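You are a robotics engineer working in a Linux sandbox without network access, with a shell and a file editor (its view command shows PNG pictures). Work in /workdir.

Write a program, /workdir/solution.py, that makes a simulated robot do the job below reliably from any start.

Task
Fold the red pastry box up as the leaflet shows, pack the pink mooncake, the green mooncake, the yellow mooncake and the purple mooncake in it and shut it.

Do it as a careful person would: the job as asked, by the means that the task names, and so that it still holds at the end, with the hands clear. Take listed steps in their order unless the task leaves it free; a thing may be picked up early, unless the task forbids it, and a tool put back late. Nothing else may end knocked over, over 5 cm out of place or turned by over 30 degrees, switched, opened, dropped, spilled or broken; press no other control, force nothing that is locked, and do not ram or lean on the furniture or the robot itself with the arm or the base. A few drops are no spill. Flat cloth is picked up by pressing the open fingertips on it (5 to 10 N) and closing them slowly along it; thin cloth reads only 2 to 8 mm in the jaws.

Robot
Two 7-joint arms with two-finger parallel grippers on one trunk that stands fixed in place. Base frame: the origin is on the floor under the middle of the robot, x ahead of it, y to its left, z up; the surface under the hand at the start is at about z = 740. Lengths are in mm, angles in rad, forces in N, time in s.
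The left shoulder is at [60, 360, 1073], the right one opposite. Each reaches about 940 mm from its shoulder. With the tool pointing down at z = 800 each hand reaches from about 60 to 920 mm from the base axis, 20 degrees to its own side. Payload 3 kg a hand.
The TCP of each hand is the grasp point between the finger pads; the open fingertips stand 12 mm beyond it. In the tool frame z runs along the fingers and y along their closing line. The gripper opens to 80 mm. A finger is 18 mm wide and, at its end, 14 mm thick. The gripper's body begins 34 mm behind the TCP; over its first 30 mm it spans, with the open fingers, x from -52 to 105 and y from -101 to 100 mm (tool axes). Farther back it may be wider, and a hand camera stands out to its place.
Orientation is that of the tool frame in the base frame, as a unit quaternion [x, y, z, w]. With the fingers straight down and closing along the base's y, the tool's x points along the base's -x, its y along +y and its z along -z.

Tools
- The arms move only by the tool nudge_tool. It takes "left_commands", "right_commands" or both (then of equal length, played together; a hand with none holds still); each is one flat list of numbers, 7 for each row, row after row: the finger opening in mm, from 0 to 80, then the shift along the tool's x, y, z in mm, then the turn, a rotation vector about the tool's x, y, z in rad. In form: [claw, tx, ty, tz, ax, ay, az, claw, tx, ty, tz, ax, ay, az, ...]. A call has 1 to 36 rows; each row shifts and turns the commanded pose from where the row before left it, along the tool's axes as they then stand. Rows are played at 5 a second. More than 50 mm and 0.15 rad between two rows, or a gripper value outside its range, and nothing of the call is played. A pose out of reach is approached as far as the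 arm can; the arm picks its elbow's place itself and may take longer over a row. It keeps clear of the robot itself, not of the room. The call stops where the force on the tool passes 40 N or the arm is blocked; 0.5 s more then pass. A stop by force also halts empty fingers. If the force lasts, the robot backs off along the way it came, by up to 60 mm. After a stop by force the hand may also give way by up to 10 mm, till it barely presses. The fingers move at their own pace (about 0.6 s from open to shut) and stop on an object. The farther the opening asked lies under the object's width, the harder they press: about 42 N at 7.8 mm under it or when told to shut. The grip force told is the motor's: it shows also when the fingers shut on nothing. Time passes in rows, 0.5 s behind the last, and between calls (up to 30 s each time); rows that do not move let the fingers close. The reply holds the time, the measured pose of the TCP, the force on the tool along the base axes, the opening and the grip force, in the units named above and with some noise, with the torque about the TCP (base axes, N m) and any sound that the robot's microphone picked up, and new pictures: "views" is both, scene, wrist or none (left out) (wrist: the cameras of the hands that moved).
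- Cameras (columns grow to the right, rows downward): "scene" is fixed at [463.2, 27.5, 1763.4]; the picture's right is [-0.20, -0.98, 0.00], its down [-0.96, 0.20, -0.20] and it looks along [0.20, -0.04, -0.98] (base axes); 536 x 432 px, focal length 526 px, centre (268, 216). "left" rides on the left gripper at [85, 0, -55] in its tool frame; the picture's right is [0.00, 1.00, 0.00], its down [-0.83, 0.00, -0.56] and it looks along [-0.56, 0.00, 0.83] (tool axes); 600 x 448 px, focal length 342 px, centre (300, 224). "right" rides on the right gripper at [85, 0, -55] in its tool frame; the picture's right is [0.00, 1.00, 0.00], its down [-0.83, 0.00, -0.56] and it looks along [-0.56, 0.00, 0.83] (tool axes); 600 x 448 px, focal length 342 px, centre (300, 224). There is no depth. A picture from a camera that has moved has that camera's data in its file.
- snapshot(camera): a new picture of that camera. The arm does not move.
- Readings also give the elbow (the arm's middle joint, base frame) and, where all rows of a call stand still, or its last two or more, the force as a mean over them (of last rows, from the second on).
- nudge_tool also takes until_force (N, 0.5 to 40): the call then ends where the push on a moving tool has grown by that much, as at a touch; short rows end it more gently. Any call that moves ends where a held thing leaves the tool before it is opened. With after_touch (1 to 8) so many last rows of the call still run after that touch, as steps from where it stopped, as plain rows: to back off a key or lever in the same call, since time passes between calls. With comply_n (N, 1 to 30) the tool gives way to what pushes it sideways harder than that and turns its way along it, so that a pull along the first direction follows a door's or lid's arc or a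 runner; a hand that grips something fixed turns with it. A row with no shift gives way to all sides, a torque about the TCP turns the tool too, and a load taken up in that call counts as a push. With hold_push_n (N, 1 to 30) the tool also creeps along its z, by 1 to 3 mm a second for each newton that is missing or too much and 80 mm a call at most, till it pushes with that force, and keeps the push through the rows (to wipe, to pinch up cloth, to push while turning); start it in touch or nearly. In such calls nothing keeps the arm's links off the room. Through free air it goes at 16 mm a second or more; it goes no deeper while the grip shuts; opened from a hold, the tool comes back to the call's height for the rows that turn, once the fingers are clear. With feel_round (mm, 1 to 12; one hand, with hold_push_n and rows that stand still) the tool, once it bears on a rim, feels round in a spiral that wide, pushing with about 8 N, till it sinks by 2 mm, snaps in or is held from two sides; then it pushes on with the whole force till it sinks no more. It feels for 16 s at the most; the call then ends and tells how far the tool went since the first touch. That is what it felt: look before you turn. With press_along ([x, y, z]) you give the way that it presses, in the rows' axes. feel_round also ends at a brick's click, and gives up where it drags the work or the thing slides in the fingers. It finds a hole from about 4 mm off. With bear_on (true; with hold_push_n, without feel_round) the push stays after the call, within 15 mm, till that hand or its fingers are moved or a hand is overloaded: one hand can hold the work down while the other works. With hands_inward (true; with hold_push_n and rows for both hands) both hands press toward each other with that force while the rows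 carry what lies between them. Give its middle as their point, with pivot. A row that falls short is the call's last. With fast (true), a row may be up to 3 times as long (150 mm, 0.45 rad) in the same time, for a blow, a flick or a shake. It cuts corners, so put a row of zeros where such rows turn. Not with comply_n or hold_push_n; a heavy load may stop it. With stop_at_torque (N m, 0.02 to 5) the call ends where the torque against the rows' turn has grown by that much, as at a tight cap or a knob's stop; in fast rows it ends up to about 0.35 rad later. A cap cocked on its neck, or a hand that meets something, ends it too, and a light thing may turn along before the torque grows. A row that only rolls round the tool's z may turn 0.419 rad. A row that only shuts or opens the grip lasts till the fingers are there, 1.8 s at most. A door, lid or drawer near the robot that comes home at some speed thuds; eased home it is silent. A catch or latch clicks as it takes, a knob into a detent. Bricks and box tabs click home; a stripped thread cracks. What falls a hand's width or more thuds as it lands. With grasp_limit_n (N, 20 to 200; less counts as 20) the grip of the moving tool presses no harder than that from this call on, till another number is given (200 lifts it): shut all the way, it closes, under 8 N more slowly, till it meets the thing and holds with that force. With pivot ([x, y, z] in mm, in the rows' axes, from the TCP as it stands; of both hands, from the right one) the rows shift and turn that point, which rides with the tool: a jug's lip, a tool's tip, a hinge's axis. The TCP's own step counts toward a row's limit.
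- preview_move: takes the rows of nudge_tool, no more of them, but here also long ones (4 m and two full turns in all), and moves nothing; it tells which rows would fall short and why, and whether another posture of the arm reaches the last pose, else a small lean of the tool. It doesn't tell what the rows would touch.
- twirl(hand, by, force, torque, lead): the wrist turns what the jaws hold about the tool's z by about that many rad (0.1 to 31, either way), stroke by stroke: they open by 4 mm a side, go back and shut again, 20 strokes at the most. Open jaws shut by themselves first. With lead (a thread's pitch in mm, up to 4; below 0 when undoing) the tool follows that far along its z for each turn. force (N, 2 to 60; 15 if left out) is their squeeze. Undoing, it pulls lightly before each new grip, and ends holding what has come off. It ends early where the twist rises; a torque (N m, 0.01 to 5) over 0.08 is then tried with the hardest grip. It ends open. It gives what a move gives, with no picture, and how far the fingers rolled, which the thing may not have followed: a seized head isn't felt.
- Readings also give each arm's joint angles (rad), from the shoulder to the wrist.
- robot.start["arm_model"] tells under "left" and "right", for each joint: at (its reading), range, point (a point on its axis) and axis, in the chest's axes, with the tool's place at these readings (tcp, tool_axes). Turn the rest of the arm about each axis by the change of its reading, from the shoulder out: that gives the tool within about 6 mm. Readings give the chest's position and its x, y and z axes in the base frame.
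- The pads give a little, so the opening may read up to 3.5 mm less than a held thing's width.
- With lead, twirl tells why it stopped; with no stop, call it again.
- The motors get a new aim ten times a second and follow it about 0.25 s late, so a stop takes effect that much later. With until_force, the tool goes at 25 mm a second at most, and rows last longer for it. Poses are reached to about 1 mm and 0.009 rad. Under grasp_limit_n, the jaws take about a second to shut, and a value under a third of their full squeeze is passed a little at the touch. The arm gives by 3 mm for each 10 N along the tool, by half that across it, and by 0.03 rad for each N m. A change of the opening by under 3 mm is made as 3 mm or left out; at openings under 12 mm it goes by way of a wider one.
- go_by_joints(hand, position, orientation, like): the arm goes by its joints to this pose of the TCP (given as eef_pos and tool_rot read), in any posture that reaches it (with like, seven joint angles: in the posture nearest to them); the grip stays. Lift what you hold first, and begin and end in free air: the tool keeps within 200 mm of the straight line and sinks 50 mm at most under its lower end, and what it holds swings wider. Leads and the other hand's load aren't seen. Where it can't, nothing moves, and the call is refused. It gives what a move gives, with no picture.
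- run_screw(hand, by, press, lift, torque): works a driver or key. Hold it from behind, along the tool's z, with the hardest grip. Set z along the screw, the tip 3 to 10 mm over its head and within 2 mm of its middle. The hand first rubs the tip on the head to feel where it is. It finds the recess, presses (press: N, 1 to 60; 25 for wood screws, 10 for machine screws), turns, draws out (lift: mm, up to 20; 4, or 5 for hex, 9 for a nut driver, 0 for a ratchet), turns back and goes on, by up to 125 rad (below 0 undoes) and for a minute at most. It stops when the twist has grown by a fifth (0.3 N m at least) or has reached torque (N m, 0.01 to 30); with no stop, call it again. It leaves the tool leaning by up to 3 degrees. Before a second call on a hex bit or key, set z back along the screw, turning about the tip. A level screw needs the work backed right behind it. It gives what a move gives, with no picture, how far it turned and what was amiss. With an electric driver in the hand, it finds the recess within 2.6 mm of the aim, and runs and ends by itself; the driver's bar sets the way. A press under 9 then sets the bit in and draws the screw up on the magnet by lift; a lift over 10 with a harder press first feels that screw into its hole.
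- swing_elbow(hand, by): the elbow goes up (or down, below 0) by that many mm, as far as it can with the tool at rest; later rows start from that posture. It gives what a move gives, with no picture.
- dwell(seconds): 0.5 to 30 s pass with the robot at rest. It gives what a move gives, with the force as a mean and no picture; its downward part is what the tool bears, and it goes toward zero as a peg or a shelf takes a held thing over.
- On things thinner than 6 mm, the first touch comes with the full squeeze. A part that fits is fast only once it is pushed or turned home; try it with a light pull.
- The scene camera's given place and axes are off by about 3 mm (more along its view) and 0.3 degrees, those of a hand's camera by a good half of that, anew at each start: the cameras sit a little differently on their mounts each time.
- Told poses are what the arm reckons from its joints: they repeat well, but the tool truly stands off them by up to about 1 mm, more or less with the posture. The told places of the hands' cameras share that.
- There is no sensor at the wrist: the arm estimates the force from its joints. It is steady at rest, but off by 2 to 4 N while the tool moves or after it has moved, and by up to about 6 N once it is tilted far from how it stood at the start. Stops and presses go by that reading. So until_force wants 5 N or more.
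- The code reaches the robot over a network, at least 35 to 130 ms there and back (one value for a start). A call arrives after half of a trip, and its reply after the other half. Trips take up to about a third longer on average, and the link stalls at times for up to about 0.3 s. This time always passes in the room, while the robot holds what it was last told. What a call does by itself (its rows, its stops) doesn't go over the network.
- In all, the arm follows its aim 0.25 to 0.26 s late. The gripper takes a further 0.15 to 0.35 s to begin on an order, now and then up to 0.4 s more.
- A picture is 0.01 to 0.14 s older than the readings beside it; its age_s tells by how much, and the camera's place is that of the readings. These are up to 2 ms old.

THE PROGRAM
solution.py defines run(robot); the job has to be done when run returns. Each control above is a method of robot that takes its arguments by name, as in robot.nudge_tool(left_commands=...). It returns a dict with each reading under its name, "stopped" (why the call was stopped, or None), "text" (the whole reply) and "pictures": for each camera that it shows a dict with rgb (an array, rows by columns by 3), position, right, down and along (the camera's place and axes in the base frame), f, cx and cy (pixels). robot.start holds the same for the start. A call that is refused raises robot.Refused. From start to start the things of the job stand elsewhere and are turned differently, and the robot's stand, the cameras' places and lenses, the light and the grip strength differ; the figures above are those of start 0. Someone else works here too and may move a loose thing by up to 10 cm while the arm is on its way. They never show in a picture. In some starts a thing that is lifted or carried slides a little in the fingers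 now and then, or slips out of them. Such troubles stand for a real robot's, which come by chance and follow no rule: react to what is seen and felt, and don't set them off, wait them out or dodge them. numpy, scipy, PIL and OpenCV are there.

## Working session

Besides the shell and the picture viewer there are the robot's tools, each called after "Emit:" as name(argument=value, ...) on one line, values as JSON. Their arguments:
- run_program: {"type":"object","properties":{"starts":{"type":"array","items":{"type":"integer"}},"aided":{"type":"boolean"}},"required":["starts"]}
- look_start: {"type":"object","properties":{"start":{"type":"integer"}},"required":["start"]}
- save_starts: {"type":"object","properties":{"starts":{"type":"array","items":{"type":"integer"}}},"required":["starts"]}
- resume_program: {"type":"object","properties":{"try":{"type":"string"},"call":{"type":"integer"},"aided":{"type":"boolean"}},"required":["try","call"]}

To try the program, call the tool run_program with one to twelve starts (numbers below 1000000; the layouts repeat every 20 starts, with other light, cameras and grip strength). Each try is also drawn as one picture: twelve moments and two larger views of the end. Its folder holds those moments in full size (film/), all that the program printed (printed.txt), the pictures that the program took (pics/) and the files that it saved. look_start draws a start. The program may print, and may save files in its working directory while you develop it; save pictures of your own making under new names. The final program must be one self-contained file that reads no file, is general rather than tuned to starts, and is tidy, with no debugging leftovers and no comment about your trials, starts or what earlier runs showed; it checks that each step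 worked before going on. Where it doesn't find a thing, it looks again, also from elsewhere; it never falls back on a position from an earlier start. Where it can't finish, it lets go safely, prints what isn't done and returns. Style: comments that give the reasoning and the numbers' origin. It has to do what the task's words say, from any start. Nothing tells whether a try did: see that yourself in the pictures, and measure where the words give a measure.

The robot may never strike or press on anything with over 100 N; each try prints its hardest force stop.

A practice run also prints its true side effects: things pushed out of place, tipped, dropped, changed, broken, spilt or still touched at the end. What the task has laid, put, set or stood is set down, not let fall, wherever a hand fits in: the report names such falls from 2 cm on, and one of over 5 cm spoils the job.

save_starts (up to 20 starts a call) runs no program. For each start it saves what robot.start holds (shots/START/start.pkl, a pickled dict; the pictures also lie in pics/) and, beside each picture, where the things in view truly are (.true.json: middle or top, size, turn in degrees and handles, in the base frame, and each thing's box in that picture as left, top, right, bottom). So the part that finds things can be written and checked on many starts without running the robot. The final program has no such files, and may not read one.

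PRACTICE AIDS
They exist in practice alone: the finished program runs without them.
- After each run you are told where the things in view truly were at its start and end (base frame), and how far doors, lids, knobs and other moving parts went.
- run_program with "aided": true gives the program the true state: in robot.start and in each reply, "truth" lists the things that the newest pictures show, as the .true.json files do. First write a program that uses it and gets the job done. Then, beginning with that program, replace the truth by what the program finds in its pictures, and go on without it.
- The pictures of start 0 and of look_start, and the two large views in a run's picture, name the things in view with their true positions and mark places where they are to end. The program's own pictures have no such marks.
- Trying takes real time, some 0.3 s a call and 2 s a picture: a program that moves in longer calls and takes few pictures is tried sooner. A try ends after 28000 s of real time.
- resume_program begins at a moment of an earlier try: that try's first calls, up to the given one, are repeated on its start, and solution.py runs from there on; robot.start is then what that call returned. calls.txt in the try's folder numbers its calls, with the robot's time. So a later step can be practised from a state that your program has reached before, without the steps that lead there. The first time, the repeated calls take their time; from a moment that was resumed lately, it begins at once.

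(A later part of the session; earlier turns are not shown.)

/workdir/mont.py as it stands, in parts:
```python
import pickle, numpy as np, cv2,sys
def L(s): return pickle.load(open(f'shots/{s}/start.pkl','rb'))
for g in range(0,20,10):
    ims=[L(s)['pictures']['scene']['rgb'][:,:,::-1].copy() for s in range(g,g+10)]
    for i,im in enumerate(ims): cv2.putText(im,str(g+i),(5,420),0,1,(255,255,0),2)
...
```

View /workdir/v/s0.png

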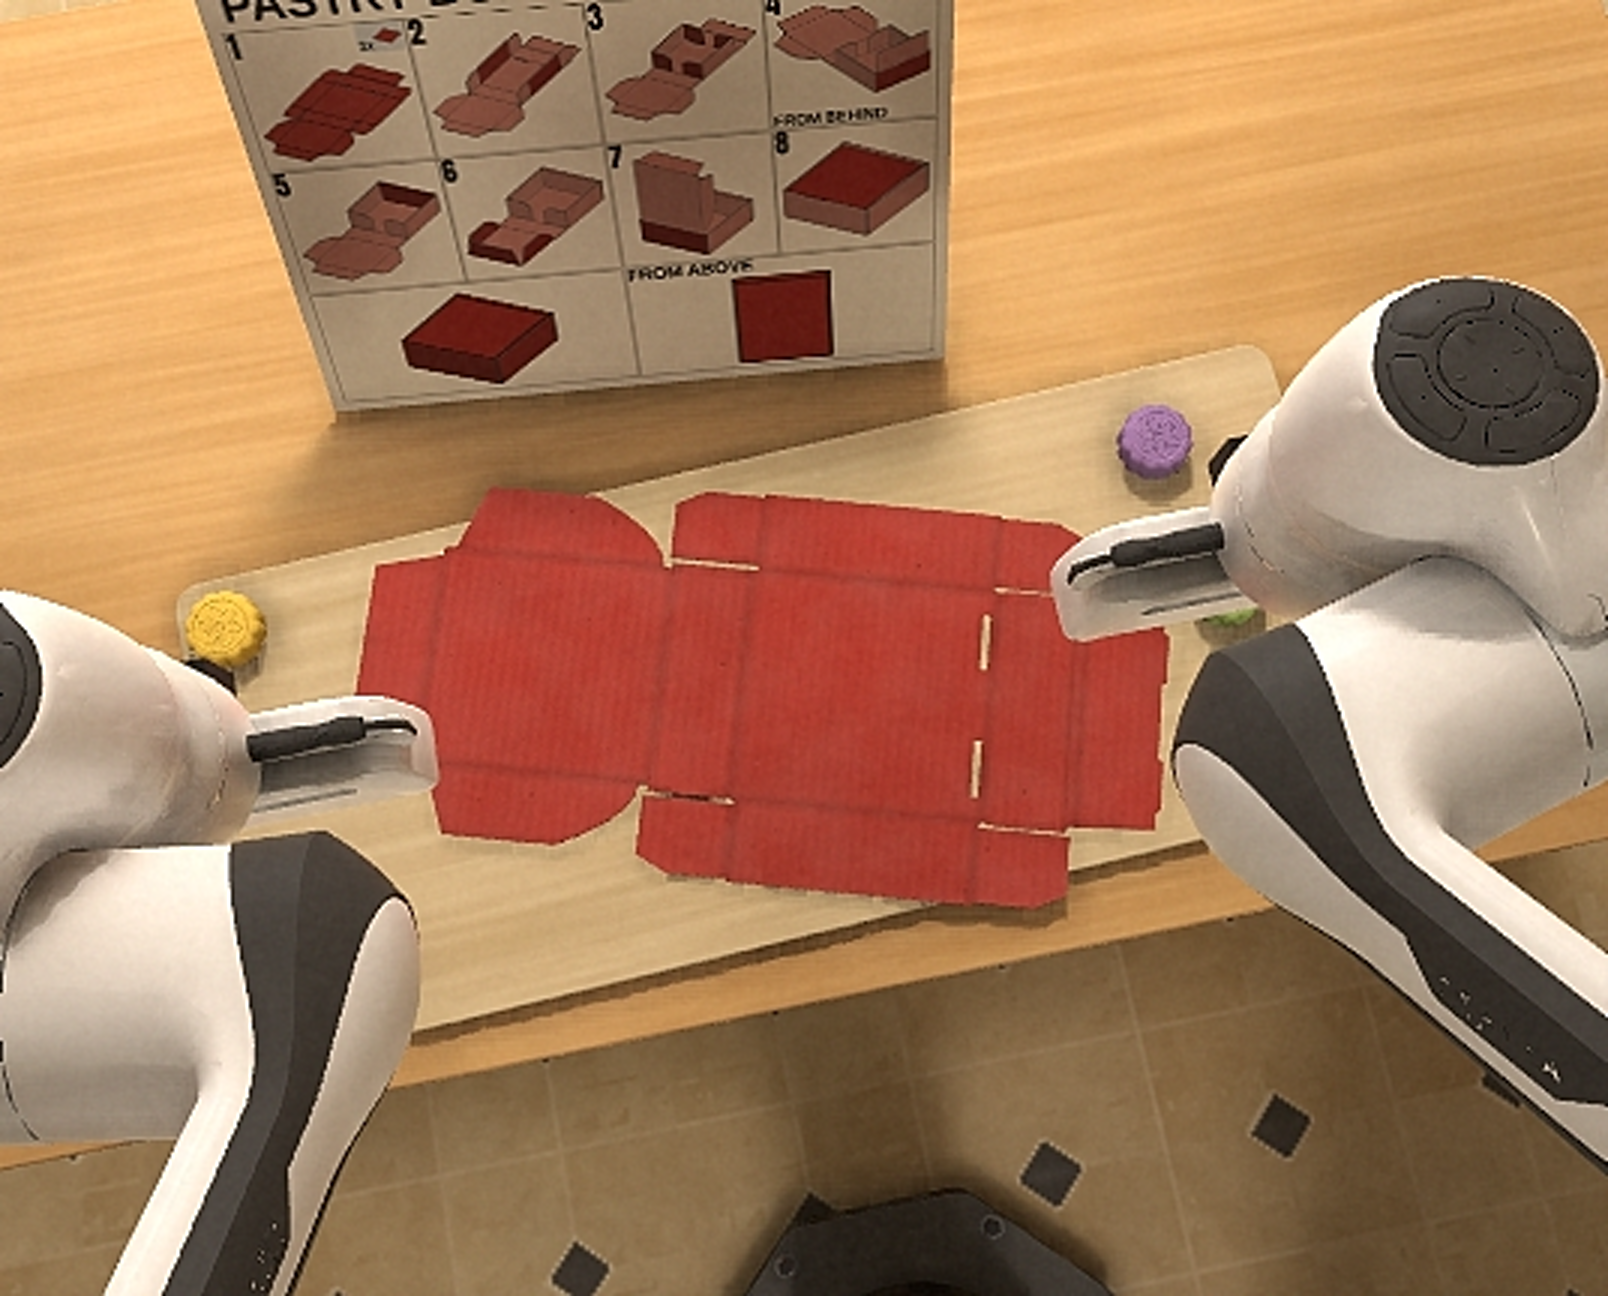

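View /workdir/v/m0.png

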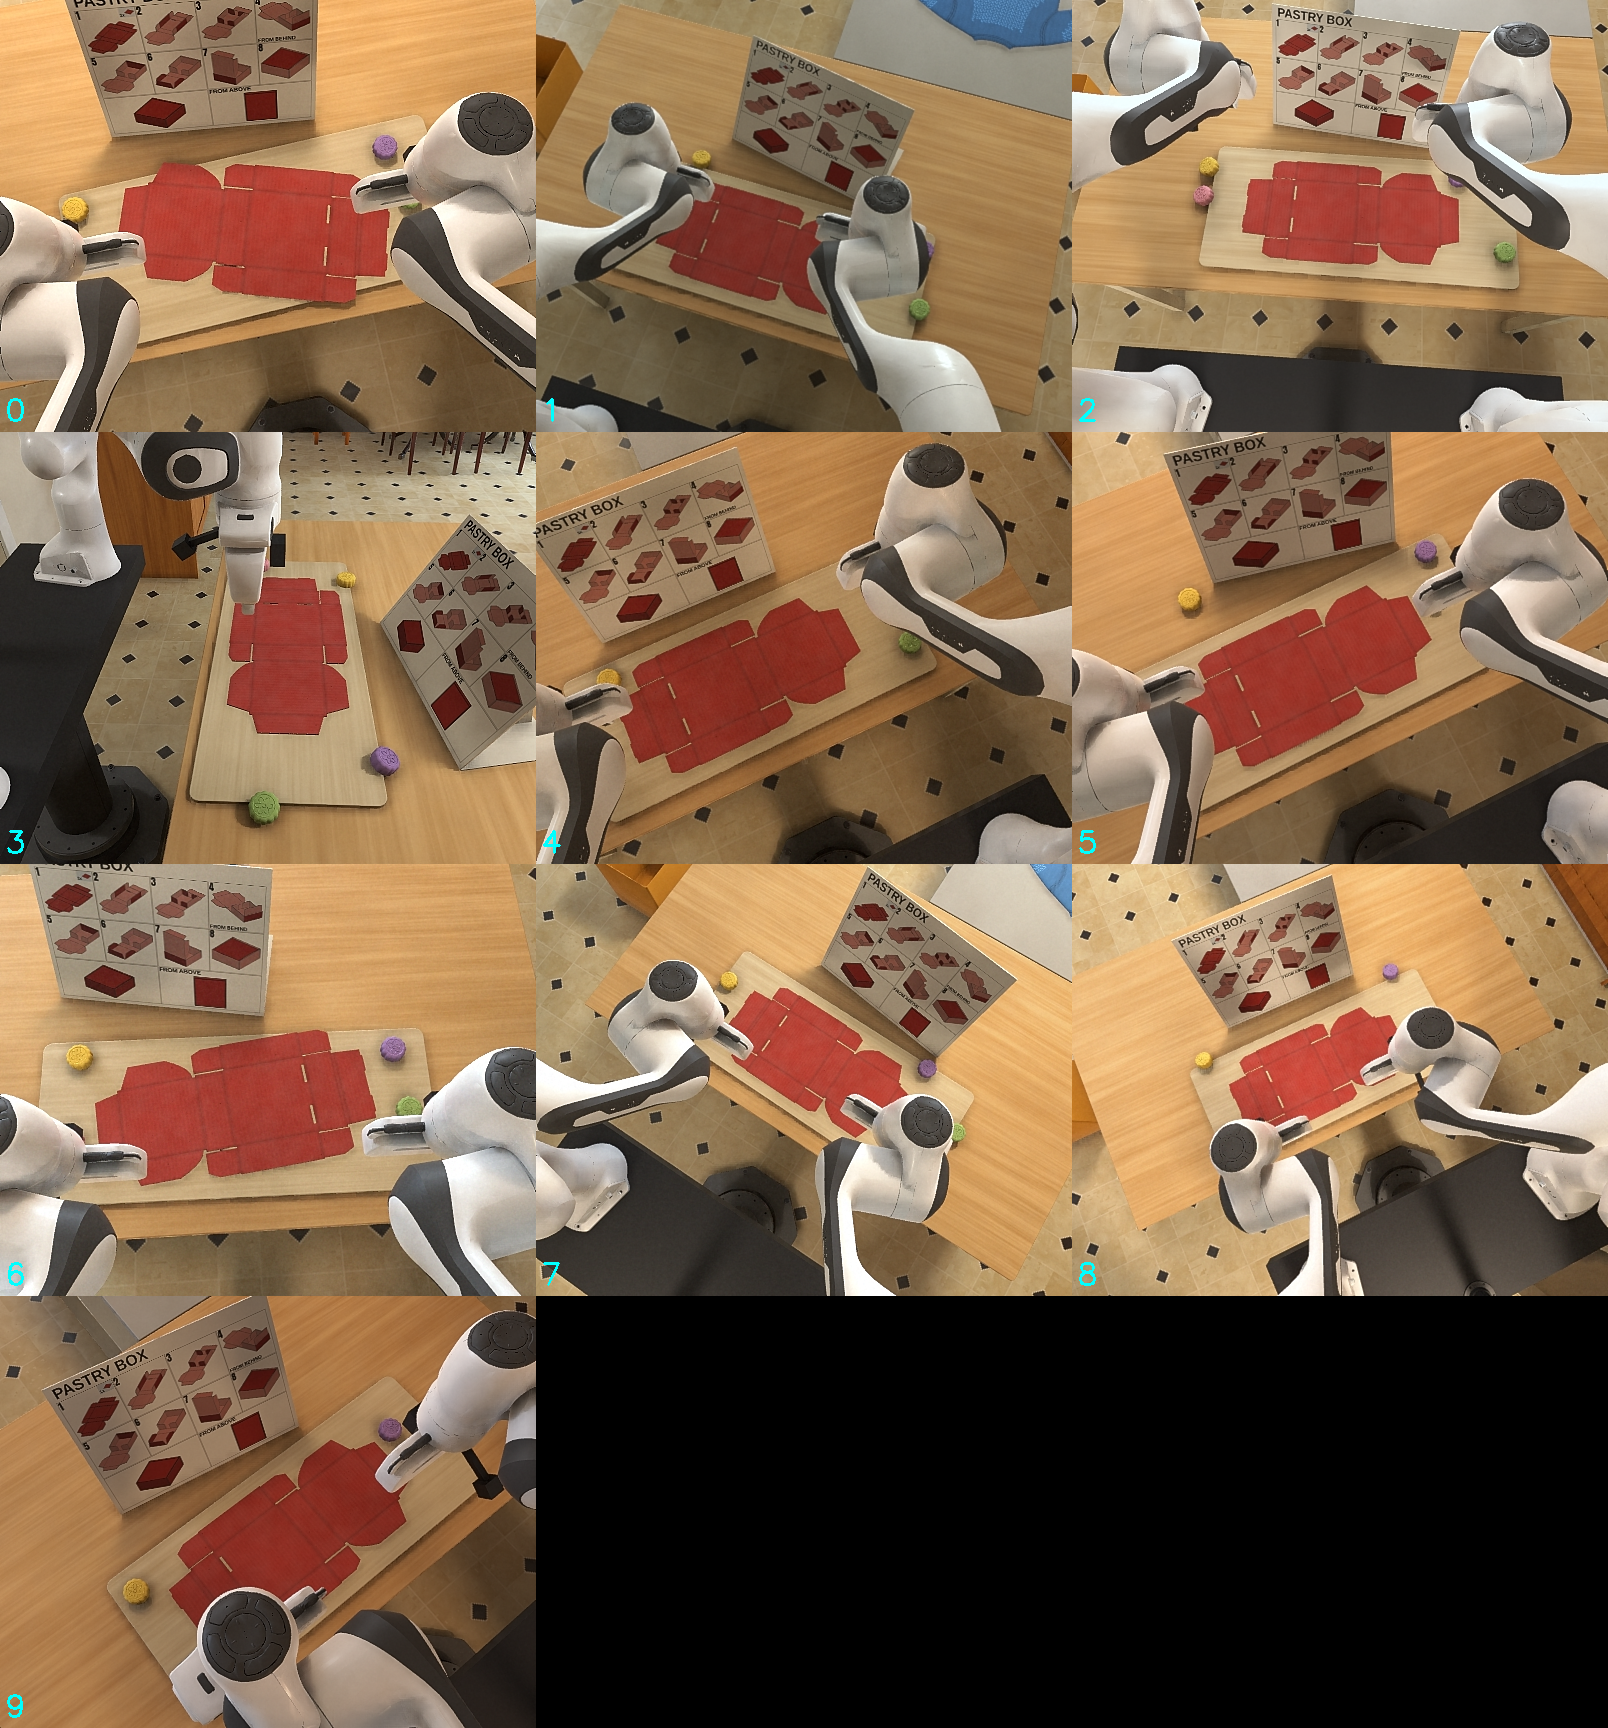

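View /workdir/v/m10.png

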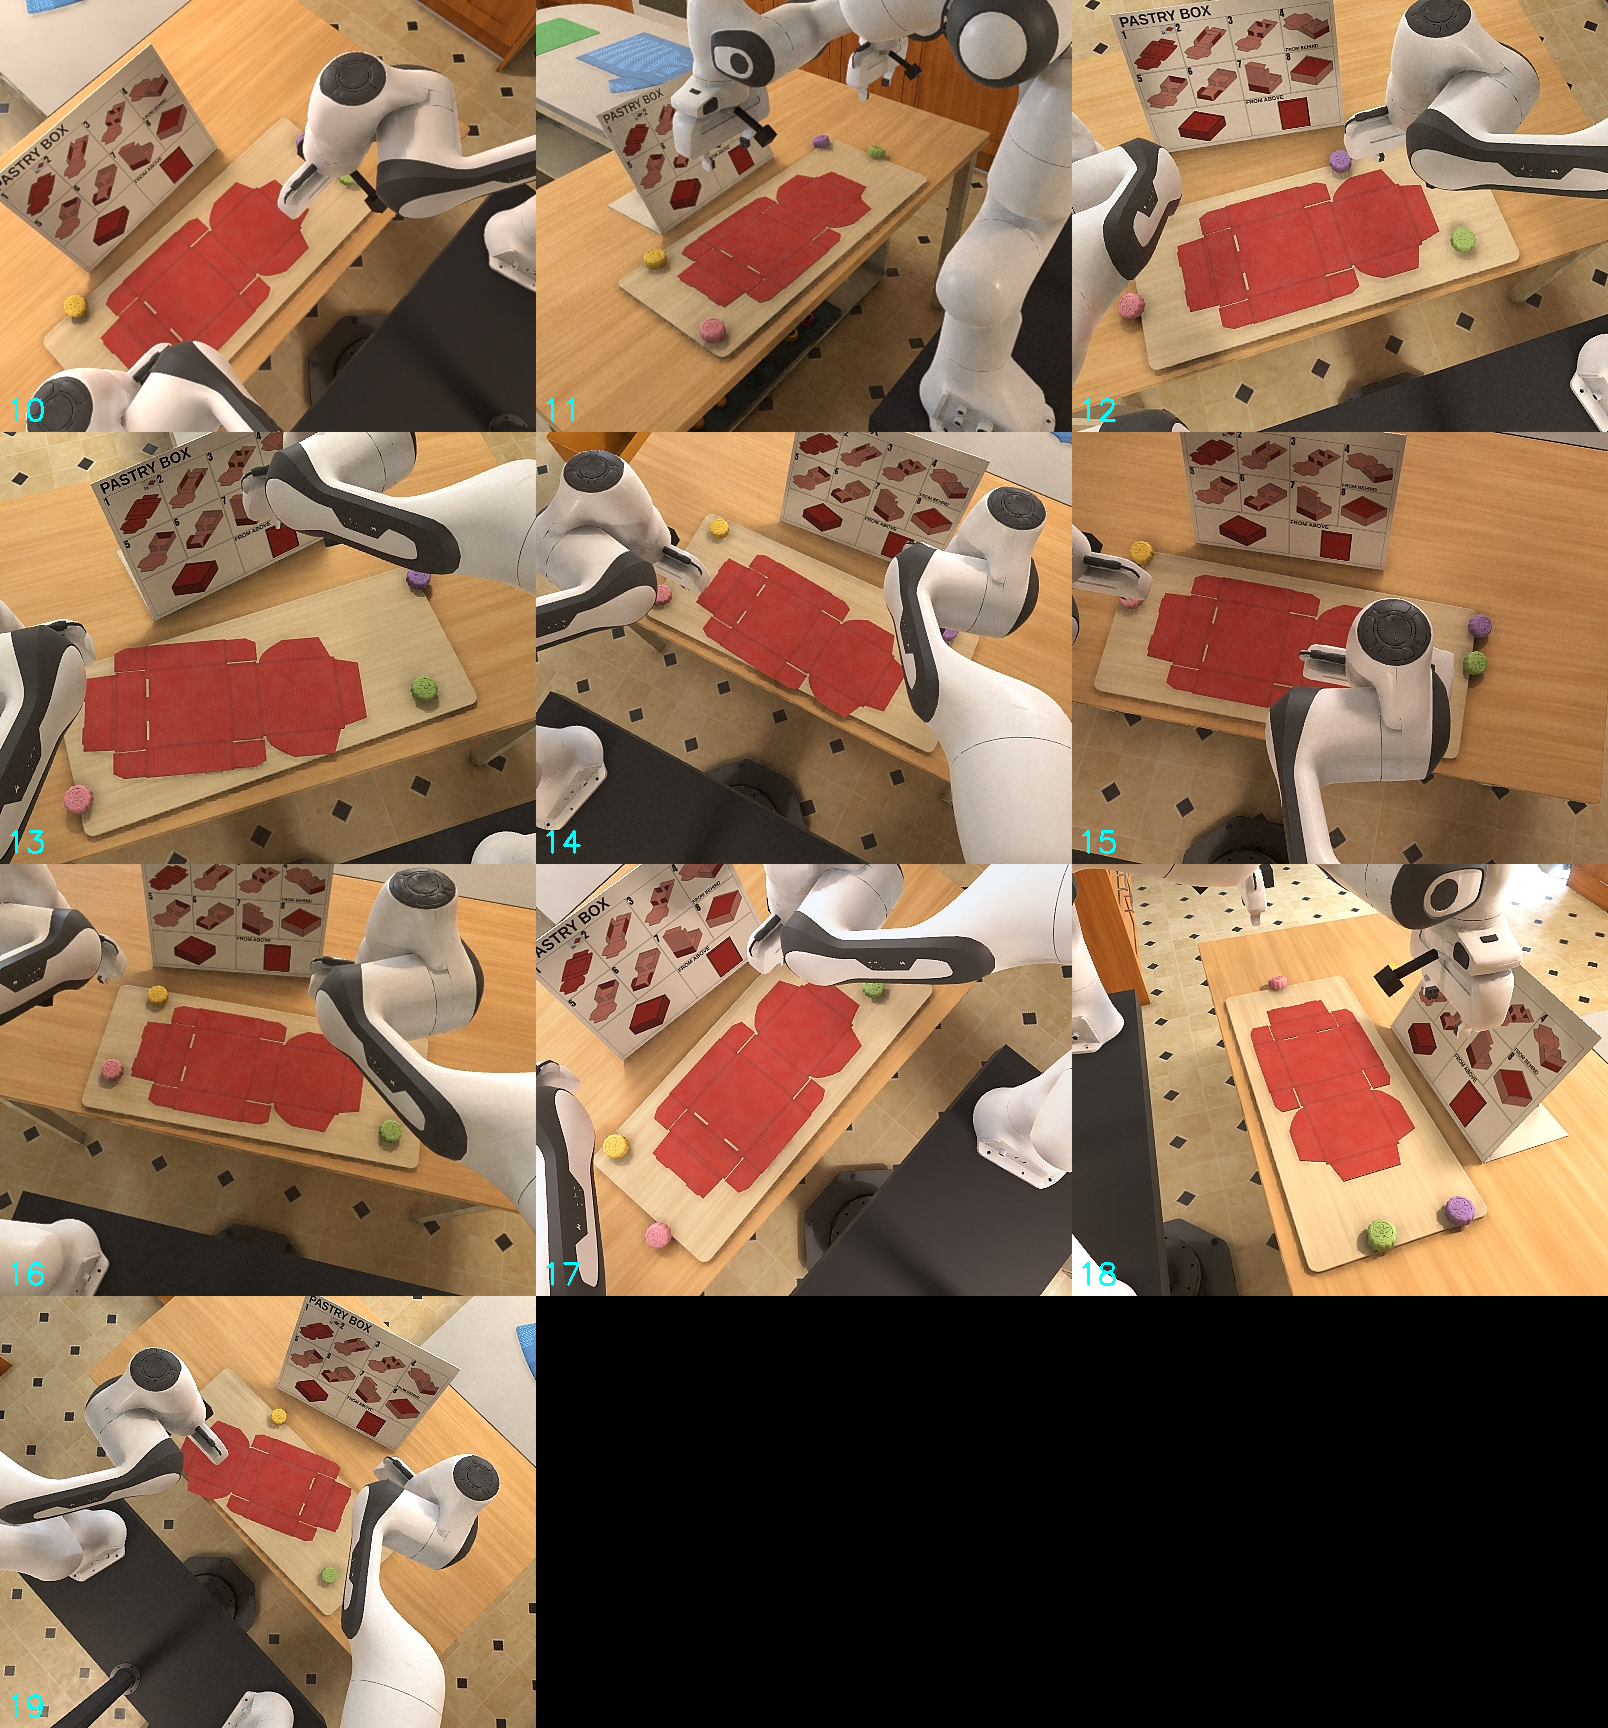

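```bash
cd /workdir; cat > tr.py <<'E'
import json,pickle,numpy as np
def truth(s):
    T={}
    for c in('scene','left','right'):
        for t in json.load(open(f'shots/{s}/pics/000_{c}.true.json'))['things']:
            T.setdefault(t['name'].replace('red pastry box','B'),t)
    return T
def L(s): return pickle.load(open(f'shots/{s}/start.pkl','rb'))
if __name__=='__main__':
  for s in range(20):
    T=truth(s); d=L(s)
    b=T['B']
    print(s,b['centre'],b['size'],b['yaw'],b['foot_top_z'],T['B inside']['size'],'| cam',d['pictures']['scene']['position'],d['pictures']['scene']['f'],d['pictures']['scene']['rgb'].shape, d['pictures']['left']['f'])
    print('    ',[(k[:3],T[k]['centre'],T[k]['size'][0],T[k]['size'][2]) for k in T if 'moon' in k])
    print('    ',d['left_eef_pos'],d['right_eef_pos'],d['left_tool_rot'],d['chest position'])
E
python3 tr.py
```

```text
0 [637.0, -46.0, 750.0] [153.0, 163.0, 3.0] -17.0 [749.0, 752.0] [126.0, 126.0] | cam [ 463.2   27.5 1763.4] 525.6 (432, 536, 3) 341.5
     [('pin', [537.0, 374.0, 760.0], 47.0, 22.0), ('gre', [658.0, -292.0, 760.0], 47.0, 22.0), ('yel', [760.0, 357.0, 760.0], 47.0, 22.0), ('pur', [766.0, -270.0, 760.0], 47.0, 22.0)]
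     [596.8, 273.8, 1019.0] [606.7, -216.4, 1018.6] [0.0, 1.0, 0.0, 0.0] [-0.1, -0.0, 1073.0]
1 [600.0, 194.0, 750.0] [153.0, 163.0, 3.0] 180.0 [749.0, 752.0] [126.0, 126.0] | cam [ 183.4 -105.6 2157.4] 593.5 (432, 536, 3) 341.5
     [('pin', [524.0, 447.0, 760.0], 47.0, 22.0), ('gre', [560.0, -279.0, 760.0], 47.0, 22.0), ('yel', [780.0, 358.0, 756.0], 47.0, 22.0), ('pur', [707.0, -256.0, 760.0], 47.0, 22.0)]
     [573.1, 302.2, 1040.2] [555.0, -118.7, 1065.0] [0.0, 1.0, 0.0, -0.001] [-0.0, -0.0, 1072.9]
2 [512.0, 59.0, 750.0] [153.0, 163.0, 3.0] 179.0 [749.0, 752.0] [126.0, 126.0] | cam [ 1.393e+02 -1.300e+00  1.782e+03] 442.0 (432, 536, 3) 341.5
     [('pin', [530.0, 360.0, 757.0], 47.0, 22.0), ('gre', [433.0, -378.0, 760.0], 47.0, 22.0), ('yel', [609.0, 360.0, 757.0], 47.0, 22.0), ('pur', [620.0, -272.0, 760.0], 47.0, 22.0)]
     [617.7, 281.6, 1043.8] [550.4, -206.4, 1045.8] [0.0, 1.0, -0.001, 0.0] [0.0, 0.1, 1073.0]
3 [587.0, 116.0, 750.0] [153.0, 163.0, 3.0] 180.0 [749.0, 752.0] [126.0, 126.0] | cam [ 555.5 -805.2 1444.2] 493.4 (432, 536, 3) 341.5
     [('pin', [513.0, 362.0, 760.0], 47.0, 22.0), ('gre', [546.0, -371.0, 757.0], 47.0, 22.0), ('yel', [737.0, 293.0, 760.0], 47.0, 22.0), ('pur', [748.0, -278.0, 759.0], 47.0, 22.0)]
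     [476.2, 311.8, 1086.5] [518.0, -169.4, 1032.0] [0.0, 1.0, 0.0, 0.0] [0.2, 0.1, 1073.0]
4 [607.0, 71.0, 750.0] [153.0, 163.0, 3.0] -179.0 [749.0, 752.0] [126.0, 126.0] | cam [ 341.1  -23.5 1817.3] 502.6 (432, 536, 3) 341.5
     [('pin', [585.0, 373.0, 756.0], 47.0, 22.0), ('gre', [529.0, -367.0, 760.0], 47.0, 22.0), ('yel', [723.0, 259.0, 760.0], 47.0, 22.0), ('pur', [735.0, -360.0, 760.0], 47.0, 22.0)]
     [558.7, 248.4, 1063.4] [603.4, -307.7, 1041.0] [0.0, 1.0, 0.0, 0.0] [0.1, -0.0, 1073.0]
5 [562.0, 80.0, 750.0] [153.0, 163.0, 3.0] -179.0 [749.0, 752.0] [126.0, 126.0] | cam [ 349.7   49.  1819.3] 512.8 (432, 536, 3) 341.5
     [('pin', [520.0, 307.0, 760.0], 47.0, 22.0), ('gre', [597.0, -290.0, 760.0], 47.0, 22.0), ('yel', [818.0, 183.0, 751.0], 47.0, 22.0), ('pur', [698.0, -333.0, 760.0], 47.0, 22.0)]
     [550.2, 272.0, 1036.9] [517.9, -263.2, 1033.0] [0.0, 1.0, 0.0, 0.0] [-0.1, -0.1, 1073.0]
6 [691.0, -56.0, 750.0] [153.0, 163.0, 3.0] 7.0 [749.0, 752.0] [126.0, 126.0] | cam [ 411.   -28.2 1759.6] 543.1 (432, 536, 3) 341.5
     [('pin', [630.0, 320.0, 760.0], 47.0, 22.0), ('gre', [654.0, -318.0, 760.0], 47.0, 22.0), ('yel', [797.0, 311.0, 760.0], 47.0, 22.0), ('pur', [778.0, -303.0, 760.0], 47.0, 22.0)]
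     [529.2, 217.3, 1010.8] [536.6, -262.1, 1036.7] [0.0, 1.0, 0.0, 0.0] [0.1, -0.0, 1073.1]
7 [615.0, 104.0, 750.0] [153.0, 163.0, 3.0] 179.0 [749.0, 752.0] [126.0, 126.0] | cam [ 382.1  -61.2 1847.8] 415.4 (432, 536, 3) 341.5
     [('pin', [531.0, 357.0, 760.0], 47.0, 22.0), ('gre', [645.0, -369.0, 760.0], 47.0, 22.0), ('yel', [672.0, 368.0, 760.0], 47.0, 22.0), ('pur', [753.0, -222.0, 760.0], 47.0, 22.0)]
     [491.7, 235.0, 993.4] [505.7, -177.3, 1025.5] [0.0, 1.0, 0.0, 0.0] [0.0, -0.0, 1073.1]
8 [600.0, 194.0, 750.0] [153.0, 163.0, 3.0] 180.0 [749.0, 752.0] [126.0, 126.0] | cam [ 398.9  152.7 1804.7] 360.6 (432, 536, 3) 341.5
     [('pin', [533.0, 462.0, 760.0], 47.0, 22.0), ('gre', [529.0, -209.0, 760.0], 47.0, 22.0), ('yel', [767.0, 422.0, 758.0], 47.0, 22.0), ('pur', [778.0, -201.0, 756.0], 47.0, 22.0)]
     [447.0, 299.7, 988.4] [483.2, -44.2, 985.7] [0.0, 1.0, 0.0, 0.0] [-0.1, -0.1, 1072.9]
9 [562.0, 203.0, 750.0] [153.0, 163.0, 3.0] -179.0 [749.0, 752.0] [126.0, 126.0] | cam [ 381.7  343.1 1754.2] 517.0 (432, 536, 3) 341.5
     [('pin', [457.0, 459.0, 760.0], 47.0, 22.0), ('gre', [543.0, -248.0, 760.0], 47.0, 22.0), ('yel', [664.0, 446.0, 760.0], 47.0, 22.0), ('pur', [618.0, -170.0, 760.0], 47.0, 22.0)]
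     [415.5, 340.7, 1065.7] [483.7, -34.4, 1043.2] [0.0, 1.0, 0.0, -0.002] [0.1, -0.1, 1073.0]
10 [514.0, 243.0, 750.0] [153.0, 163.0, 3.0] 179.0 [749.0, 752.0] [126.0, 126.0] | cam [ 263.5  260.  1825. ] 488.7 (432, 536, 3) 341.5
     [('pin', [430.0, 537.0, 759.0], 47.0, 22.0), ('gre', [442.0, -214.0, 760.0], 47.0, 22.0), ('yel', [674.0, 424.0, 760.0], 47.0, 22.0), ('pur', [571.0, -209.0, 760.0], 47.0, 22.0)]
     [392.8, 415.4, 1029.3] [409.1, -38.7, 1084.6] [-0.001, 1.0, 0.0, 0.0] [-0.1, 0.1, 1073.0]
11 [592.0, 276.0, 750.0] [153.0, 163.0, 3.0] 179.0 [749.0, 752.0] [126.0, 126.0] | cam [-106.2 1009.8 1623.4] 593.5 (432, 536, 3) 341.5
     [('pin', [494.0, 531.0, 760.0], 47.0, 22.0), ('gre', [595.0, -204.0, 759.0], 47.0, 22.0), ('yel', [735.0, 465.0, 760.0], 47.0, 22.0), ('pur', [749.0, -154.0, 759.0], 47.0, 22.0)]
     [557.7, 389.8, 1062.9] [551.9, -95.4, 1004.3] [0.0, 1.0, 0.0, 0.0] [0.1, 0.0, 1073.0]
12 [480.0, 186.0, 750.0] [153.0, 163.0, 3.0] 180.0 [749.0, 752.0] [126.0, 126.0] | cam [ 117.4  170.  1758.8] 520.3 (432, 536, 3) 341.5
     [('pin', [455.0, 484.0, 757.0], 47.0, 22.0), ('gre', [387.0, -182.0, 760.0], 47.0, 22.0), ('yel', [649.0, 396.0, 758.0], 47.0, 22.0), ('pur', [635.0, 1.0, 760.0], 47.0, 22.0)]
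     [532.7, 405.8, 987.4] [482.5, -58.2, 1041.8] [0.004, 1.0, 0.001, 0.0] [-0.1, 0.1, 1073.0]
13 [511.0, 96.0, 750.0] [153.0, 163.0, 3.0] 169.0 [749.0, 752.0] [126.0, 126.0] | cam [ 136.9   54.3 1804.3] 586.5 (432, 536, 3) 341.5
     [('pin', [395.0, 320.0, 760.0], 47.0, 22.0), ('gre', [409.0, -340.0, 760.0], 47.0, 22.0), ('yel', [662.0, 328.0, 757.0], 47.0, 22.0), ('pur', [638.0, -425.0, 760.0], 47.0, 22.0)]
     [480.1, 275.5, 1091.8] [644.8, -167.8, 1068.8] [0.0, 1.0, 0.0, 0.0] [0.1, 0.0, 1072.9]
14 [562.0, 101.0, 750.0] [153.0, 163.0, 3.0] 175.0 [749.0, 752.0] [126.0, 126.0] | cam [ 268.6 -127.  1776.2] 445.4 (432, 536, 3) 341.5
     [('pin', [486.0, 382.0, 760.0], 47.0, 22.0), ('yel', [709.0, 347.0, 760.0], 47.0, 22.0), ('pur', [720.0, -279.0, 760.0], 47.0, 22.0)]
     [466.1, 262.0, 1037.1] [652.9, -210.6, 1034.6] [0.0, 1.0, 0.0, 0.0] [-0.1, -0.1, 1072.9]
15 [642.0, 33.0, 750.0] [153.0, 163.0, 3.0] -180.0 [749.0, 752.0] [126.0, 126.0] | cam [ 406.3 -215.6 1815. ] 525.1 (432, 536, 3) 341.5
     [('pin', [688.0, 290.0, 760.0], 47.0, 22.0), ('gre', [683.0, -448.0, 758.0], 47.0, 22.0), ('yel', [790.0, 296.0, 760.0], 47.0, 22.0), ('pur', [765.0, -447.0, 759.0], 47.0, 22.0)]
     [607.9, 196.1, 1073.8] [544.4, -242.1, 1065.4] [0.0, 1.0, 0.0, 0.0] [-0.0, 0.1, 1073.0]
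16 [535.0, 159.0, 750.0] [153.0, 163.0, 3.0] -178.0 [749.0, 752.0] [126.0, 126.0] | cam [ 163.5  -39.9 1759.6] 468.6 (432, 536, 3) 341.5
     [('pin', [460.0, 391.0, 760.0], 47.0, 22.0), ('gre', [457.0, -247.0, 760.0], 47.0, 22.0), ('yel', [667.0, 346.0, 760.0], 47.0, 22.0), ('pur', [622.0, -283.0, 760.0], 47.0, 22.0)]
     [541.8, 393.4, 1036.9] [548.0, -117.8, 1082.9] [0.001, 1.0, 0.0, 0.0] [-0.0, -0.0, 1072.9]
17 [500.0, -10.0, 750.0] [153.0, 163.0, 3.0] -178.0 [749.0, 752.0] [126.0, 126.0] | cam [ 293.    23.8 1775.3] 493.7 (432, 536, 3) 341.5
     [('pin', [438.0, 289.0, 757.0], 47.0, 22.0), ('gre', [460.0, -394.0, 760.0], 47.0, 22.0), ('yel', [627.0, 223.0, 760.0], 47.0, 22.0), ('pur', [647.0, -348.0, 760.0], 47.0, 22.0)]
     [625.2, 225.4, 1068.2] [564.0, -268.2, 1022.2] [0.0, 1.0, 0.0, 0.0] [0.1, 0.1, 1073.0]
18 [541.0, 82.0, 750.0] [153.0, 163.0, 3.0] -180.0 [749.0, 752.0] [126.0, 126.0] | cam [ 321.3 -713.3 1506.7] 497.3 (432, 536, 3) 341.5
     [('pin', [523.0, 375.0, 758.0], 47.0, 22.0), ('gre', [510.0, -372.0, 760.0], 47.0, 22.0), ('yel', [833.0, 339.0, 751.0], 47.0, 22.0), ('pur', [651.0, -374.0, 760.0], 47.0, 22.0)]
     [464.3, 278.2, 1018.2] [644.8, -231.6, 1081.0] [0.0, 1.0, 0.0, 0.0] [-0.2, -0.1, 1072.9]
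19 [548.0, 89.0, 750.0] [153.0, 163.0, 3.0] 25.0 [749.0, 752.0] [126.0, 126.0] | cam [ 383.8  -17.  1860.9] 372.7 (432, 536, 3) 341.5
     [('pin', [488.0, 483.0, 760.0], 47.0, 22.0), ('gre', [464.0, -190.0, 760.0], 47.0, 22.0), ('yel', [685.0, 254.0, 760.0], 47.0, 22.0), ('pur', [676.0, -165.0, 760.0], 47.0, 22.0)]
     [441.5, 278.0, 1071.3] [669.0, -147.4, 1051.8] [0.0, 1.0, 0.0, 0.0] [0.1, -0.2, 1072.9]
```

```bash
cd /workdir; python3 - <<'E'
from tr import *
import collections
acc=collections.defaultdict(list)
for s in range(20):
    T=truth(s); b=T['B']; a=np.radians(b['yaw'])
    R=np.array([[np.cos(a),-np.sin(a),0],[np.sin(a),np.cos(a),0],[0,0,1]])
    c=np.array(b['centre'])
    for k,t in T.items():
        if 'pivot' in t:
            acc[k].append(np.r_[R.T@(np.array(t['centre'])-c),R.T@(np.array(t['pivot'])-c),R.T@np.array(t['axis']), R.T@(np.array(t.get('handles',[t['centre']])[0])-c)])
np.set_printoptions(precision=1,suppress=True,linewidth=200)
for k,v in acc.items():
    v=np.array(v); print(k,len(v)); print('  ',v.mean(0)); print('  ',v.std(0))
E
```

```text
B inner wall 19
   [  -0.  -167.5    0.    -0.2 -141.3    0.    -1.     0.     0.    -0.1 -185.6    0. ]
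   [0.8 0.5 0.  0.6 0.4 0.  0.  0.  0.  0.8 0.5 0. ]
B wall top 19
   [  -0.2 -138.1    0.    -0.3 -134.5    0.    -1.     0.     0.    -0.2 -138.1    0. ]
   [0.6 0.3 0.  0.7 0.5 0.  0.  0.  0.  0.6 0.3 0. ]
B front wall 17
   [   0.  -108.2    0.     0.   -81.5    0.    -1.     0.     0.     0.  -108.2    0. ]
   [0.6 0.3 0.  0.5 0.5 0.  0.  0.  0.  0.6 0.3 0. ]
B left lid wing 15
   [ -92.2  214.6    0.   -71.6  211.5    0.     0.     1.     0.  -108.7  227.3    0. ]
   [1.4 0.6 0.  1.4 0.6 0.  0.  0.  0.  1.3 0.6 0. ]
B right front ear 17
   [ 103.  -107.6    0.   103.7  -78.3    0.    -1.     0.     0.    98.6 -130.3    0. ]
   [0.6 0.6 0.  0.6 0.6 0.  0.  0.  0.  0.7 0.5 0. ]
B lid flap 20
   [  0.3 309.5   0.    0.2 287.6   0.    1.   -0.    0.    0.4 324.6   0. ]
   [1.6 0.5 0.  1.5 0.5 0.  0.  0.  0.  1.8 0.5 0. ]
B left front ear 15
   [-102.9 -107.5    0.  -103.8  -78.2    0.    -1.    -0.     0.   -92.3 -130.2    0. ]
   [0.6 0.6 0.  0.4 0.7 0.  0.  0.  0.  0.6 0.6 0. ]
B lid 20
   [  0.3 211.3   0.    0.2 134.7   0.    1.   -0.    0.    0.3 211.3   0. ]
   [1.2 0.4 0.  0.8 0.4 0.  0.  0.  0.  1.2 0.4 0. ]
B left back ear 7
   [-103.   107.5    0.  -103.5   78.3    0.     1.     0.     0.   -92.6  130.4    0. ]
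   [0.9 0.7 0.  0.7 0.5 0.  0.  0.  0.  1.1 0.5 0. ]
B right side 11
   [103.1   0.1   0.   76.6  -0.1   0.    0.   -1.    0.  103.1   0.1   0. ]
   [0.1 0.7 0.  0.4 0.5 0.  0.  0.  0.  0.1 0.7 0. ]
B right lid wing 16
   [ 92.7 214.5   0.   72.2 211.5   0.   -0.   -1.    0.  109.2 226.9   0. ]
   [1.2 0.6 0.  1.2 0.5 0.  0.  0.  0.  1.2 0.6 0. ]
B left side 1
   [-104.   -0.    0.  -77.   -0.    0.   -0.    1.    0. -104.   -0.    0.]
   [0. 0. 0. 0. 0. 0. 0. 0. 0. 0. 0. 0.]
B back wall 11
   [  0.3 108.    0.    0.2  81.8   0.    1.   -0.    0.    0.3 108.    0. ]
   [0.7 0.3 0.  0.8 0.3 0.  0.  0.  0.  0.7 0.3 0. ]
B right back ear 7
   [103.1 107.3   0.  104.2  78.2   0.    1.   -0.    0.   99.3 130.1   0. ]
   [0.6 0.6 0.  0.5 0.6 0.  0.  0.  0.  0.6 0.5 0. ]
```

```bash
cd /workdir; cat > lib0.py <<'E'
import numpy as np, cv2, time
from scipy.spatial.transform import Rotation as Rot, Slerp
np.set_printoptions(precision=1,suppress=True,linewidth=200)
def unit(v):
    v=np.asarray(v,float); return v/np.linalg.norm(v)
def frame(z,x):
    z=unit(z); x=np.asarray(x,float); x=unit(x-z*(x@z)); return np.column_stack([x,np.cross(z,x),z])
def rv(v): return Rot.from_rotvec(np.asarray(v,float)).as_matrix()
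class Rig:
    def __init__(s,robot):
        s.r=robot; s.last=robot.start; s.sync(robot.start)
        s.w={h:robot.start[h+'_width'] for h in('left','right')}
    def sync(s,rep):
        s.last=rep
        s.p={h:np.array(rep[h+'_eef_pos'],float) for h in('left','right')}
        s.R={h:Rot.from_quat(rep[h+'_tool_rot']).as_matrix() for h in('left','right')}
    def rows(s,h,p,R,w,n):
        p0,R0=s.p[h],s.R[h]
        d=Rot.from_matrix(R0.T@R).as_rotvec()/n
        out=[];Rc=R0
        for i in range(n):
            out.append([w,*(Rc.T@(p-p0)/n),*d]); Rc=Rc@rv(d)
        return out
    def go(s,step=40,views='none',kw={},**t):
        n=1
        for h,(p,R,w) in t.items():
            n=max(n,int(np.ceil(np.linalg.norm(np.array(p)-s.p[h])/step)),int(np.ceil(Rot.from_matrix(s.R[h].T@R).magnitude()/.13)))
        rows={h:s.rows(h,np.array(p,float),R,w,n) for h,(p,R,w) in t.items()}
        for i in range(0,n,36):
            a={h+'_commands':[float(x) for r in rows[h][i:i+36] for x in r] for h in rows}
            if views!='none': a['views']=views
            rep=s.r.nudge_tool(**a,**kw)
            s.sync(rep)
            if rep['stopped']: print('STOP',rep['stopped']); break
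        for h,(p,R,w) in t.items(): print(h,'err',s.p[h]-p,round(Rot.from_matrix(s.R[h].T@R).magnitude(),4),'F',rep[h+'_wrist_force'],'w',rep[h+'_width'],rep[h+'_grasp_force'])
        return rep
E
cat > solution.py <<'E'
import sys,os
sys.path.insert(0,'/workdir')
from lib0 import *
def look(cam,target,x):
    # tool pose whose camera stands at cam, looks at target; picture-down towards -x
    a=unit(np.array(target)-cam); C=frame(a,x)
    Ct=frame([-.5627,0,.8266],[1,0,0]); R=C@Ct.T
    return np.array(cam)-R@np.array([85,0,-55.]),R
def run(robot):
    print(os.getcwd(), os.listdir('.'), [a for a in dir(robot) if not a.startswith('__')])
    g=Rig(robot)
    g.go(right=([500,-450,1050],g.R['right'],80))
    for c,t in (([640,100,1010],[930,110,860]),([750,190,1010],[950,190,920]),([750,30,1010],[950,10,920]),([730,190,950],[920,190,850]),([730,30,950],[920,10,850])):
        p,R=look(np.array(c,float),t,[0,0,-1])
        print(p)
        g.go(left=(p,R,80))
        rep=robot.snapshot(camera='left')
    print(rep['text'], rep.keys())
    print(rep.get('truth'))
E
```

```text
(no output)
```

Emit:
run_program(starts=[0], aided=true)

```text
start 0: the program ran to its end; ended at 11 s after 11 calls; force stops 0; side effects: none; picture: runs/002_start0/film.png
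truly, at the start (base frame, mm): red pastry box middle [637.0, -46.0, 750.0], turned -17.0 degrees; pink mooncake middle [537.0, 374.0, 760.0], turned -48.0 degrees; red pastry box inside top [637.0, -44.0, 752.0], turned -17.0 degrees; green mooncake middle [658.0, -292.0, 760.0], turned 19.0 degrees; yellow mooncake middle [760.0, 357.0, 760.0], turned -165.0 degrees; purple mooncake middle [766.0, -270.0, 760.0], turned 64.0 degrees; red pastry box inner wall middle [588.0, -206.0, 750.0], turned to 0.0 degrees (shut 90.0, open 0.0); red pastry box wall top middle [597.0, -178.0, 750.0], turned to -0.0 degrees (shut 90.0, open 0.0); red pastry box front wall middle [605.0, -149.0, 750.0], turned to -0.0 degrees (shut 90.0, open 0.0); red pastry box left lid wing middle [610.0, 187.0, 750.0], turned to 0.0 degrees (shut 90.0, open 0.0); red pastry box right front ear middle [704.0, -178.0, 750.0], turned to -0.0 degrees (shut 90.0, open 0.0); red pastry box lid flap middle [726.0, 251.0, 750.0], turned to 0.0 degrees (shut 90.0, open 0.0); red pastry box left front ear middle [507.0, -119.0, 750.0], turned to -0.0 degrees (shut 90.0, open 0.0); red pastry box lid middle [698.0, 157.0, 750.0], turned to 0.0 degrees (shut 90.0, open 0.0); red pastry box left back ear middle [569.0, 87.0, 750.0], turned to 0.0 degrees (shut 90.0, open 0.0); red pastry box right side middle [736.0, -75.0, 750.0], turned to -0.0 degrees (shut 90.0, open 0.0)
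truly, at the end (base frame, mm): red pastry box middle [637.0, -46.0, 750.0], turned -17.0 degrees; pink mooncake middle [537.0, 374.0, 760.0], turned -48.0 degrees; red pastry box inside top [637.0, -44.0, 752.0], turned -17.0 degrees; green mooncake middle [658.0, -292.0, 760.0], turned 19.0 degrees; yellow mooncake middle [760.0, 357.0, 760.0], turned -165.0 degrees; purple mooncake middle [766.0, -270.0, 760.0], turned 64.0 degrees; pastry box leaflet middle [975.0, 51.0, 873.0], turned -96.0 degrees; red pastry box right lid wing middle [787.0, 133.0, 750.0], turned to 0.0 degrees (shut 90.0, open 0.0); red pastry box right side middle [736.0, -75.0, 750.0], turned to -0.0 degrees (shut 90.0, open 0.0); red pastry box back wall middle [668.0, 58.0, 750.0], turned to -0.0 degrees (shut 90.0, open 0.0); maple pastry board middle [652.0, 8.0, 744.0], turned -88.0 degrees; red pastry box lid middle [698.0, 157.0, 750.0], turned to 0.0 degrees (shut 90.0, open 0.0); red pastry box right front ear middle [704.0, -178.0, 750.0], turned to -0.0 degrees (shut 90.0, open 0.0); red pastry box lid flap middle [726.0, 251.0, 750.0], turned to 0.0 degrees (shut 90.0, open 0.0); red pastry box left back ear middle [569.0, 87.0, 750.0], turned to 0.0 degrees (shut 90.0, open 0.0); red pastry box left lid wing middle [610.0, 187.0, 750.0], turned to 0.0 degrees (shut 90.0, open 0.0)
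truly, parts that move: red pastry box inner wall turns from 90 (shut) to 0 (open) degrees: 0 at the start, 0 to 0 on the way, 0 at the end; red pastry box wall top turns from 90 (shut) to 0 (open) degrees: -0 at the start, -0 to -0 on the way, -0 at the end; red pastry box front wall turns from 90 (shut) to 0 (open) degrees: -0 at the start, -0 to -0 on the way, -0 at the end; red pastry box left lid wing turns from 90 (shut) to 0 (open) degrees: 0 at the start, 0 to 0 on the way, 0 at the end; red pastry box right front ear turns from 90 (shut) to 0 (open) degrees: -0 at the start, -0 to -0 on the way, -0 at the end; red pastry box lid flap turns from 90 (shut) to 0 (open) degrees: 0 at the start, 0 to 0 on the way, 0 at the end; red pastry box left front ear turns from 90 (shut) to 0 (open) degrees: -0 at the start, -0 to -0 on the way, -0 at the end; red pastry box lid turns from 90 (shut) to 0 (open) degrees: 0 at the start, 0 to 0 on the way, 0 at the end
e': 'yellow mooncake', 'centre': [760.0, 357.0, 760.0], 'size': [47.0, 47.0, 22.0], 'yaw': -165.0, 'tilt': 0, 'foot_top_z': [749.0, 771.0]}, {'name': 'purple mooncake', 'centre': [766.0, -270.0, 760.0], 'size': [47.0, 47.0, 22.0], 'yaw': 64.0, 'tilt': 0, 'foot_top_z': [749.0, 771.0]}, {'name': 'pastry box leaflet', 'centre': [975.0, 51.0, 873.0], 'size': [420.0, 193.0, 265.0], 'yaw': -96.0, 'tilt': 0, 'foot_top_z': [740.0, 1005.0]}, {'name': 'red pastry box right back ear', 'centre': [767.0, 28.0, 750.0], 'handles': [[769.0, 50.0, 750.0]], 'moves': 'turns', 'axis': [0.96, -0.29, 0.0], 'pivot': [759.0, -1.0, 750.0], 'now': 0.0, 'shut_open': [90.0, 0.0]}, {'name': 'red pastry box right lid wing', 'centre': [787.0, 133.0, 750.0], 'handles': [[807.0, 140.0, 750.0]], 'moves': 'turns', 'axis': [-0.29, -0.96, 0.0], 'pivot':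 [767.0, 136.0, 750.0], 'now': 0.0, 'shut_open': [90.0, 0.0]}, {'name': 'red pastry box right side', 'centre': [736.0, -75.0, 750.0], 'moves': 'turns', 'axis': [-0.29, -0.96, 0.0], 'pivot': [710.0, -68.0, 750.0], 'now': -0.0, 'shut_open': [90.0, 0.0]}, {'name': 'red pastry box back wall', 'centre': [668.0, 58.0, 750.0], 'moves': 'turns', 'axis': [0.96, -0.29, 0.0], 'pivot': [660.0, 33.0, 750.0], 'now': -0.0, 'shut_open': [90.0, 0.0]}, {'name': 'maple pastry board', 'centre': [652.0, 8.0, 744.0], 'size': [760.0, 320.0, 9.0], 'yaw': -88.0, 'tilt': 0, 'foot_top_z': [740.0, 749.0]}, {'name': 'red pastry box lid', 'centre': [698.0, 157.0, 750.0], 'moves': 'turns', 'axis': [0.96, -0.29, 0.0], 'pivot': [676.0, 83.0, 750.0], 'now': 0.0, 'shut_open': [90.0, 0.0]}, {'name': 'red pastry box right front ear', 'centre': [704.0, -178.0, 750.0], 'handles': [[694.0, -199.0, 750.0]], 'moves': 'turns', 'axis': [-0.96, 0.29, 0.0], 'pivot': [713.0, -150.0, 750.0], 'now': -0.0, 'shut_open': [90.0, 0.0]}, {'name': 'red pastry box lid flap', 'centre': [726.0, 251.0, 750.0], 'handles': [[731.0, 265.0, 750.0]], 'moves': 'turns', 'axis': [0.96, -0.29, 0.0], 'pivot': [720.0, 230.0, 750.0], 'now': 0.0, 'shut_open': [90.0, 0.0]}, {'name': 'red pastry box left back ear', 'centre': [569.0, 87.0, 750.0], 'handles': [[586.0, 106.0, 750.0]], 'moves': 'turns', 'axis': [0.96, -0.29, 0.0], 'pivot': [560.0, 59.0, 750.0], 'now': 0.0, 'shut_open': [90.0, 0.0]}, {'name': 'red pastry box left lid wing', 'centre': [610.0, 187.0, 750.0], 'handles': [[598.0, 203.0, 750.0]], 'moves': 'turns', 'axis': [0.29, 0.96, 0.0], 'pivot': [629.0, 178.0, 750.0], 'now': 0.0, 'shut_open': [90.0, 0.0]}]
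```

```bash
cd /workdir; ls -R runs/002_start0 | head -50; head -c 1500 runs/002_start0/printed.txt; cat runs/002_start0/calls.txt | cut -c1-200
```

```text
runs/002_start0:
calls.txt
film
film.png
pics
printed.txt
solution.py

runs/002_start0/film:
00_0s.png
01_0s.png
02_5s.png
03_5s.png
04_5s.png
05_5s.png
06_11s.png
07_11s.png
08_11s.png
09_11s.png
10_11s.png
11_11s.png

runs/002_start0/pics:
000_left.json
000_left.png
000_right.json
000_right.png
000_scene.json
000_scene.png
003_left.json
003_left.png
006_left.json
006_left.png
008_left.json
008_left.png
010_left.json
010_left.png
013_left.json
013_left.png
/workdir/runs/002_start0 ['.link', 'solution.py', 'printed.txt', 'pics'] ['Refused', '_answer', '_n', 'start']
right err [-0.3  0.1  0.1] 0.0049 F [0.5, 1.3, -1.2] w 80.0 0.1
[ 740.9  103.5 1002.1]
left err [0.2 0.6 0.1] 0.0039 F [-2.1, 0.7, 1.6] w 80.0 0.1
[ 851.2  190.  1007.6]
left err [-0.2 -1.   0.1] 0.0099 F [-1.9, -1.0, 1.2] w 80.0 0.0
[ 850.7   19.9 1007.8]
left err [ 1.   1.  -1.3] 0.008 F [-2.3, 0.7, 1.1] w 80.0 0.1
[830.9 190.  941.3]
left err [-0.2 -1.3  0.9] 0.0106 F [-1.4, -0.9, 0.1] w 80.0 0.1
[830.3  19.4 941.6]
left err [ 0.4  1.1 -2. ] 0.0149 F [-3.1, 1.5, -1.3] w 80.0 0.0
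taken dict_keys(['stopped', 'text', 'taken', 'truth', 'pictures'])
[{'name': 'red pastry box', 'centre': [637.0, -46.0, 750.0], 'size': [153.0, 163.0, 3.0], 'yaw': -17.0, 'tilt': 0, 'foot_top_z': [749.0, 752.0]}, {'name': 'red pastry box inside', 'top': [637.0, -44.0, 752.0], 'size': [126.0, 126.0], 'yaw': -17.0}, {'name': 'green mooncake', 'centre': [658.0, -292.0, 760.0], 'size': [47.0, 47.0, 22.0], 'yaw': 19.0, 'tilt': 0, 'foot_top_z': [749.0, 771.0]}, {'name': 'yellow mooncake', 'centre': [760.0, 357.0, 760.0], 'size': [47.0, 47.0, 22.0], 'yaw': -165.0, 'tilt': 0, 'foot_top_z': [749.0, 771.0]}, {'name': 'purple mooncake', 'centre': [766.0, -270.0, 760.0], 'size': [47.0, 47.0, 22.0], 'yaw': 64.0, 'tilt': 0, 'foot_top_z': [749.0, 771.0]}, {'name': 'pastry box leaflet', 'centre': [975.0, 51.0, 873.0], 'size': [420.0, 193.0, 265.0], 'yaw': -96.0, 'tilt': 0, 'foot_top_z': [740.0, 1005.0]}, 1 2.0 s nudge_tool
2 3.8 s nudge_tool
3 3.9 s snapshot
4 5.4 s nudge_tool
5 5.5 s snapshot
6 7.1 s nudge_tool
7 7.3 s snapshot
8 8.9 s nudge_tool
9 9.1 s snapshot
10 10.8 s nudge_tool
11 10.9 s snapshot
```

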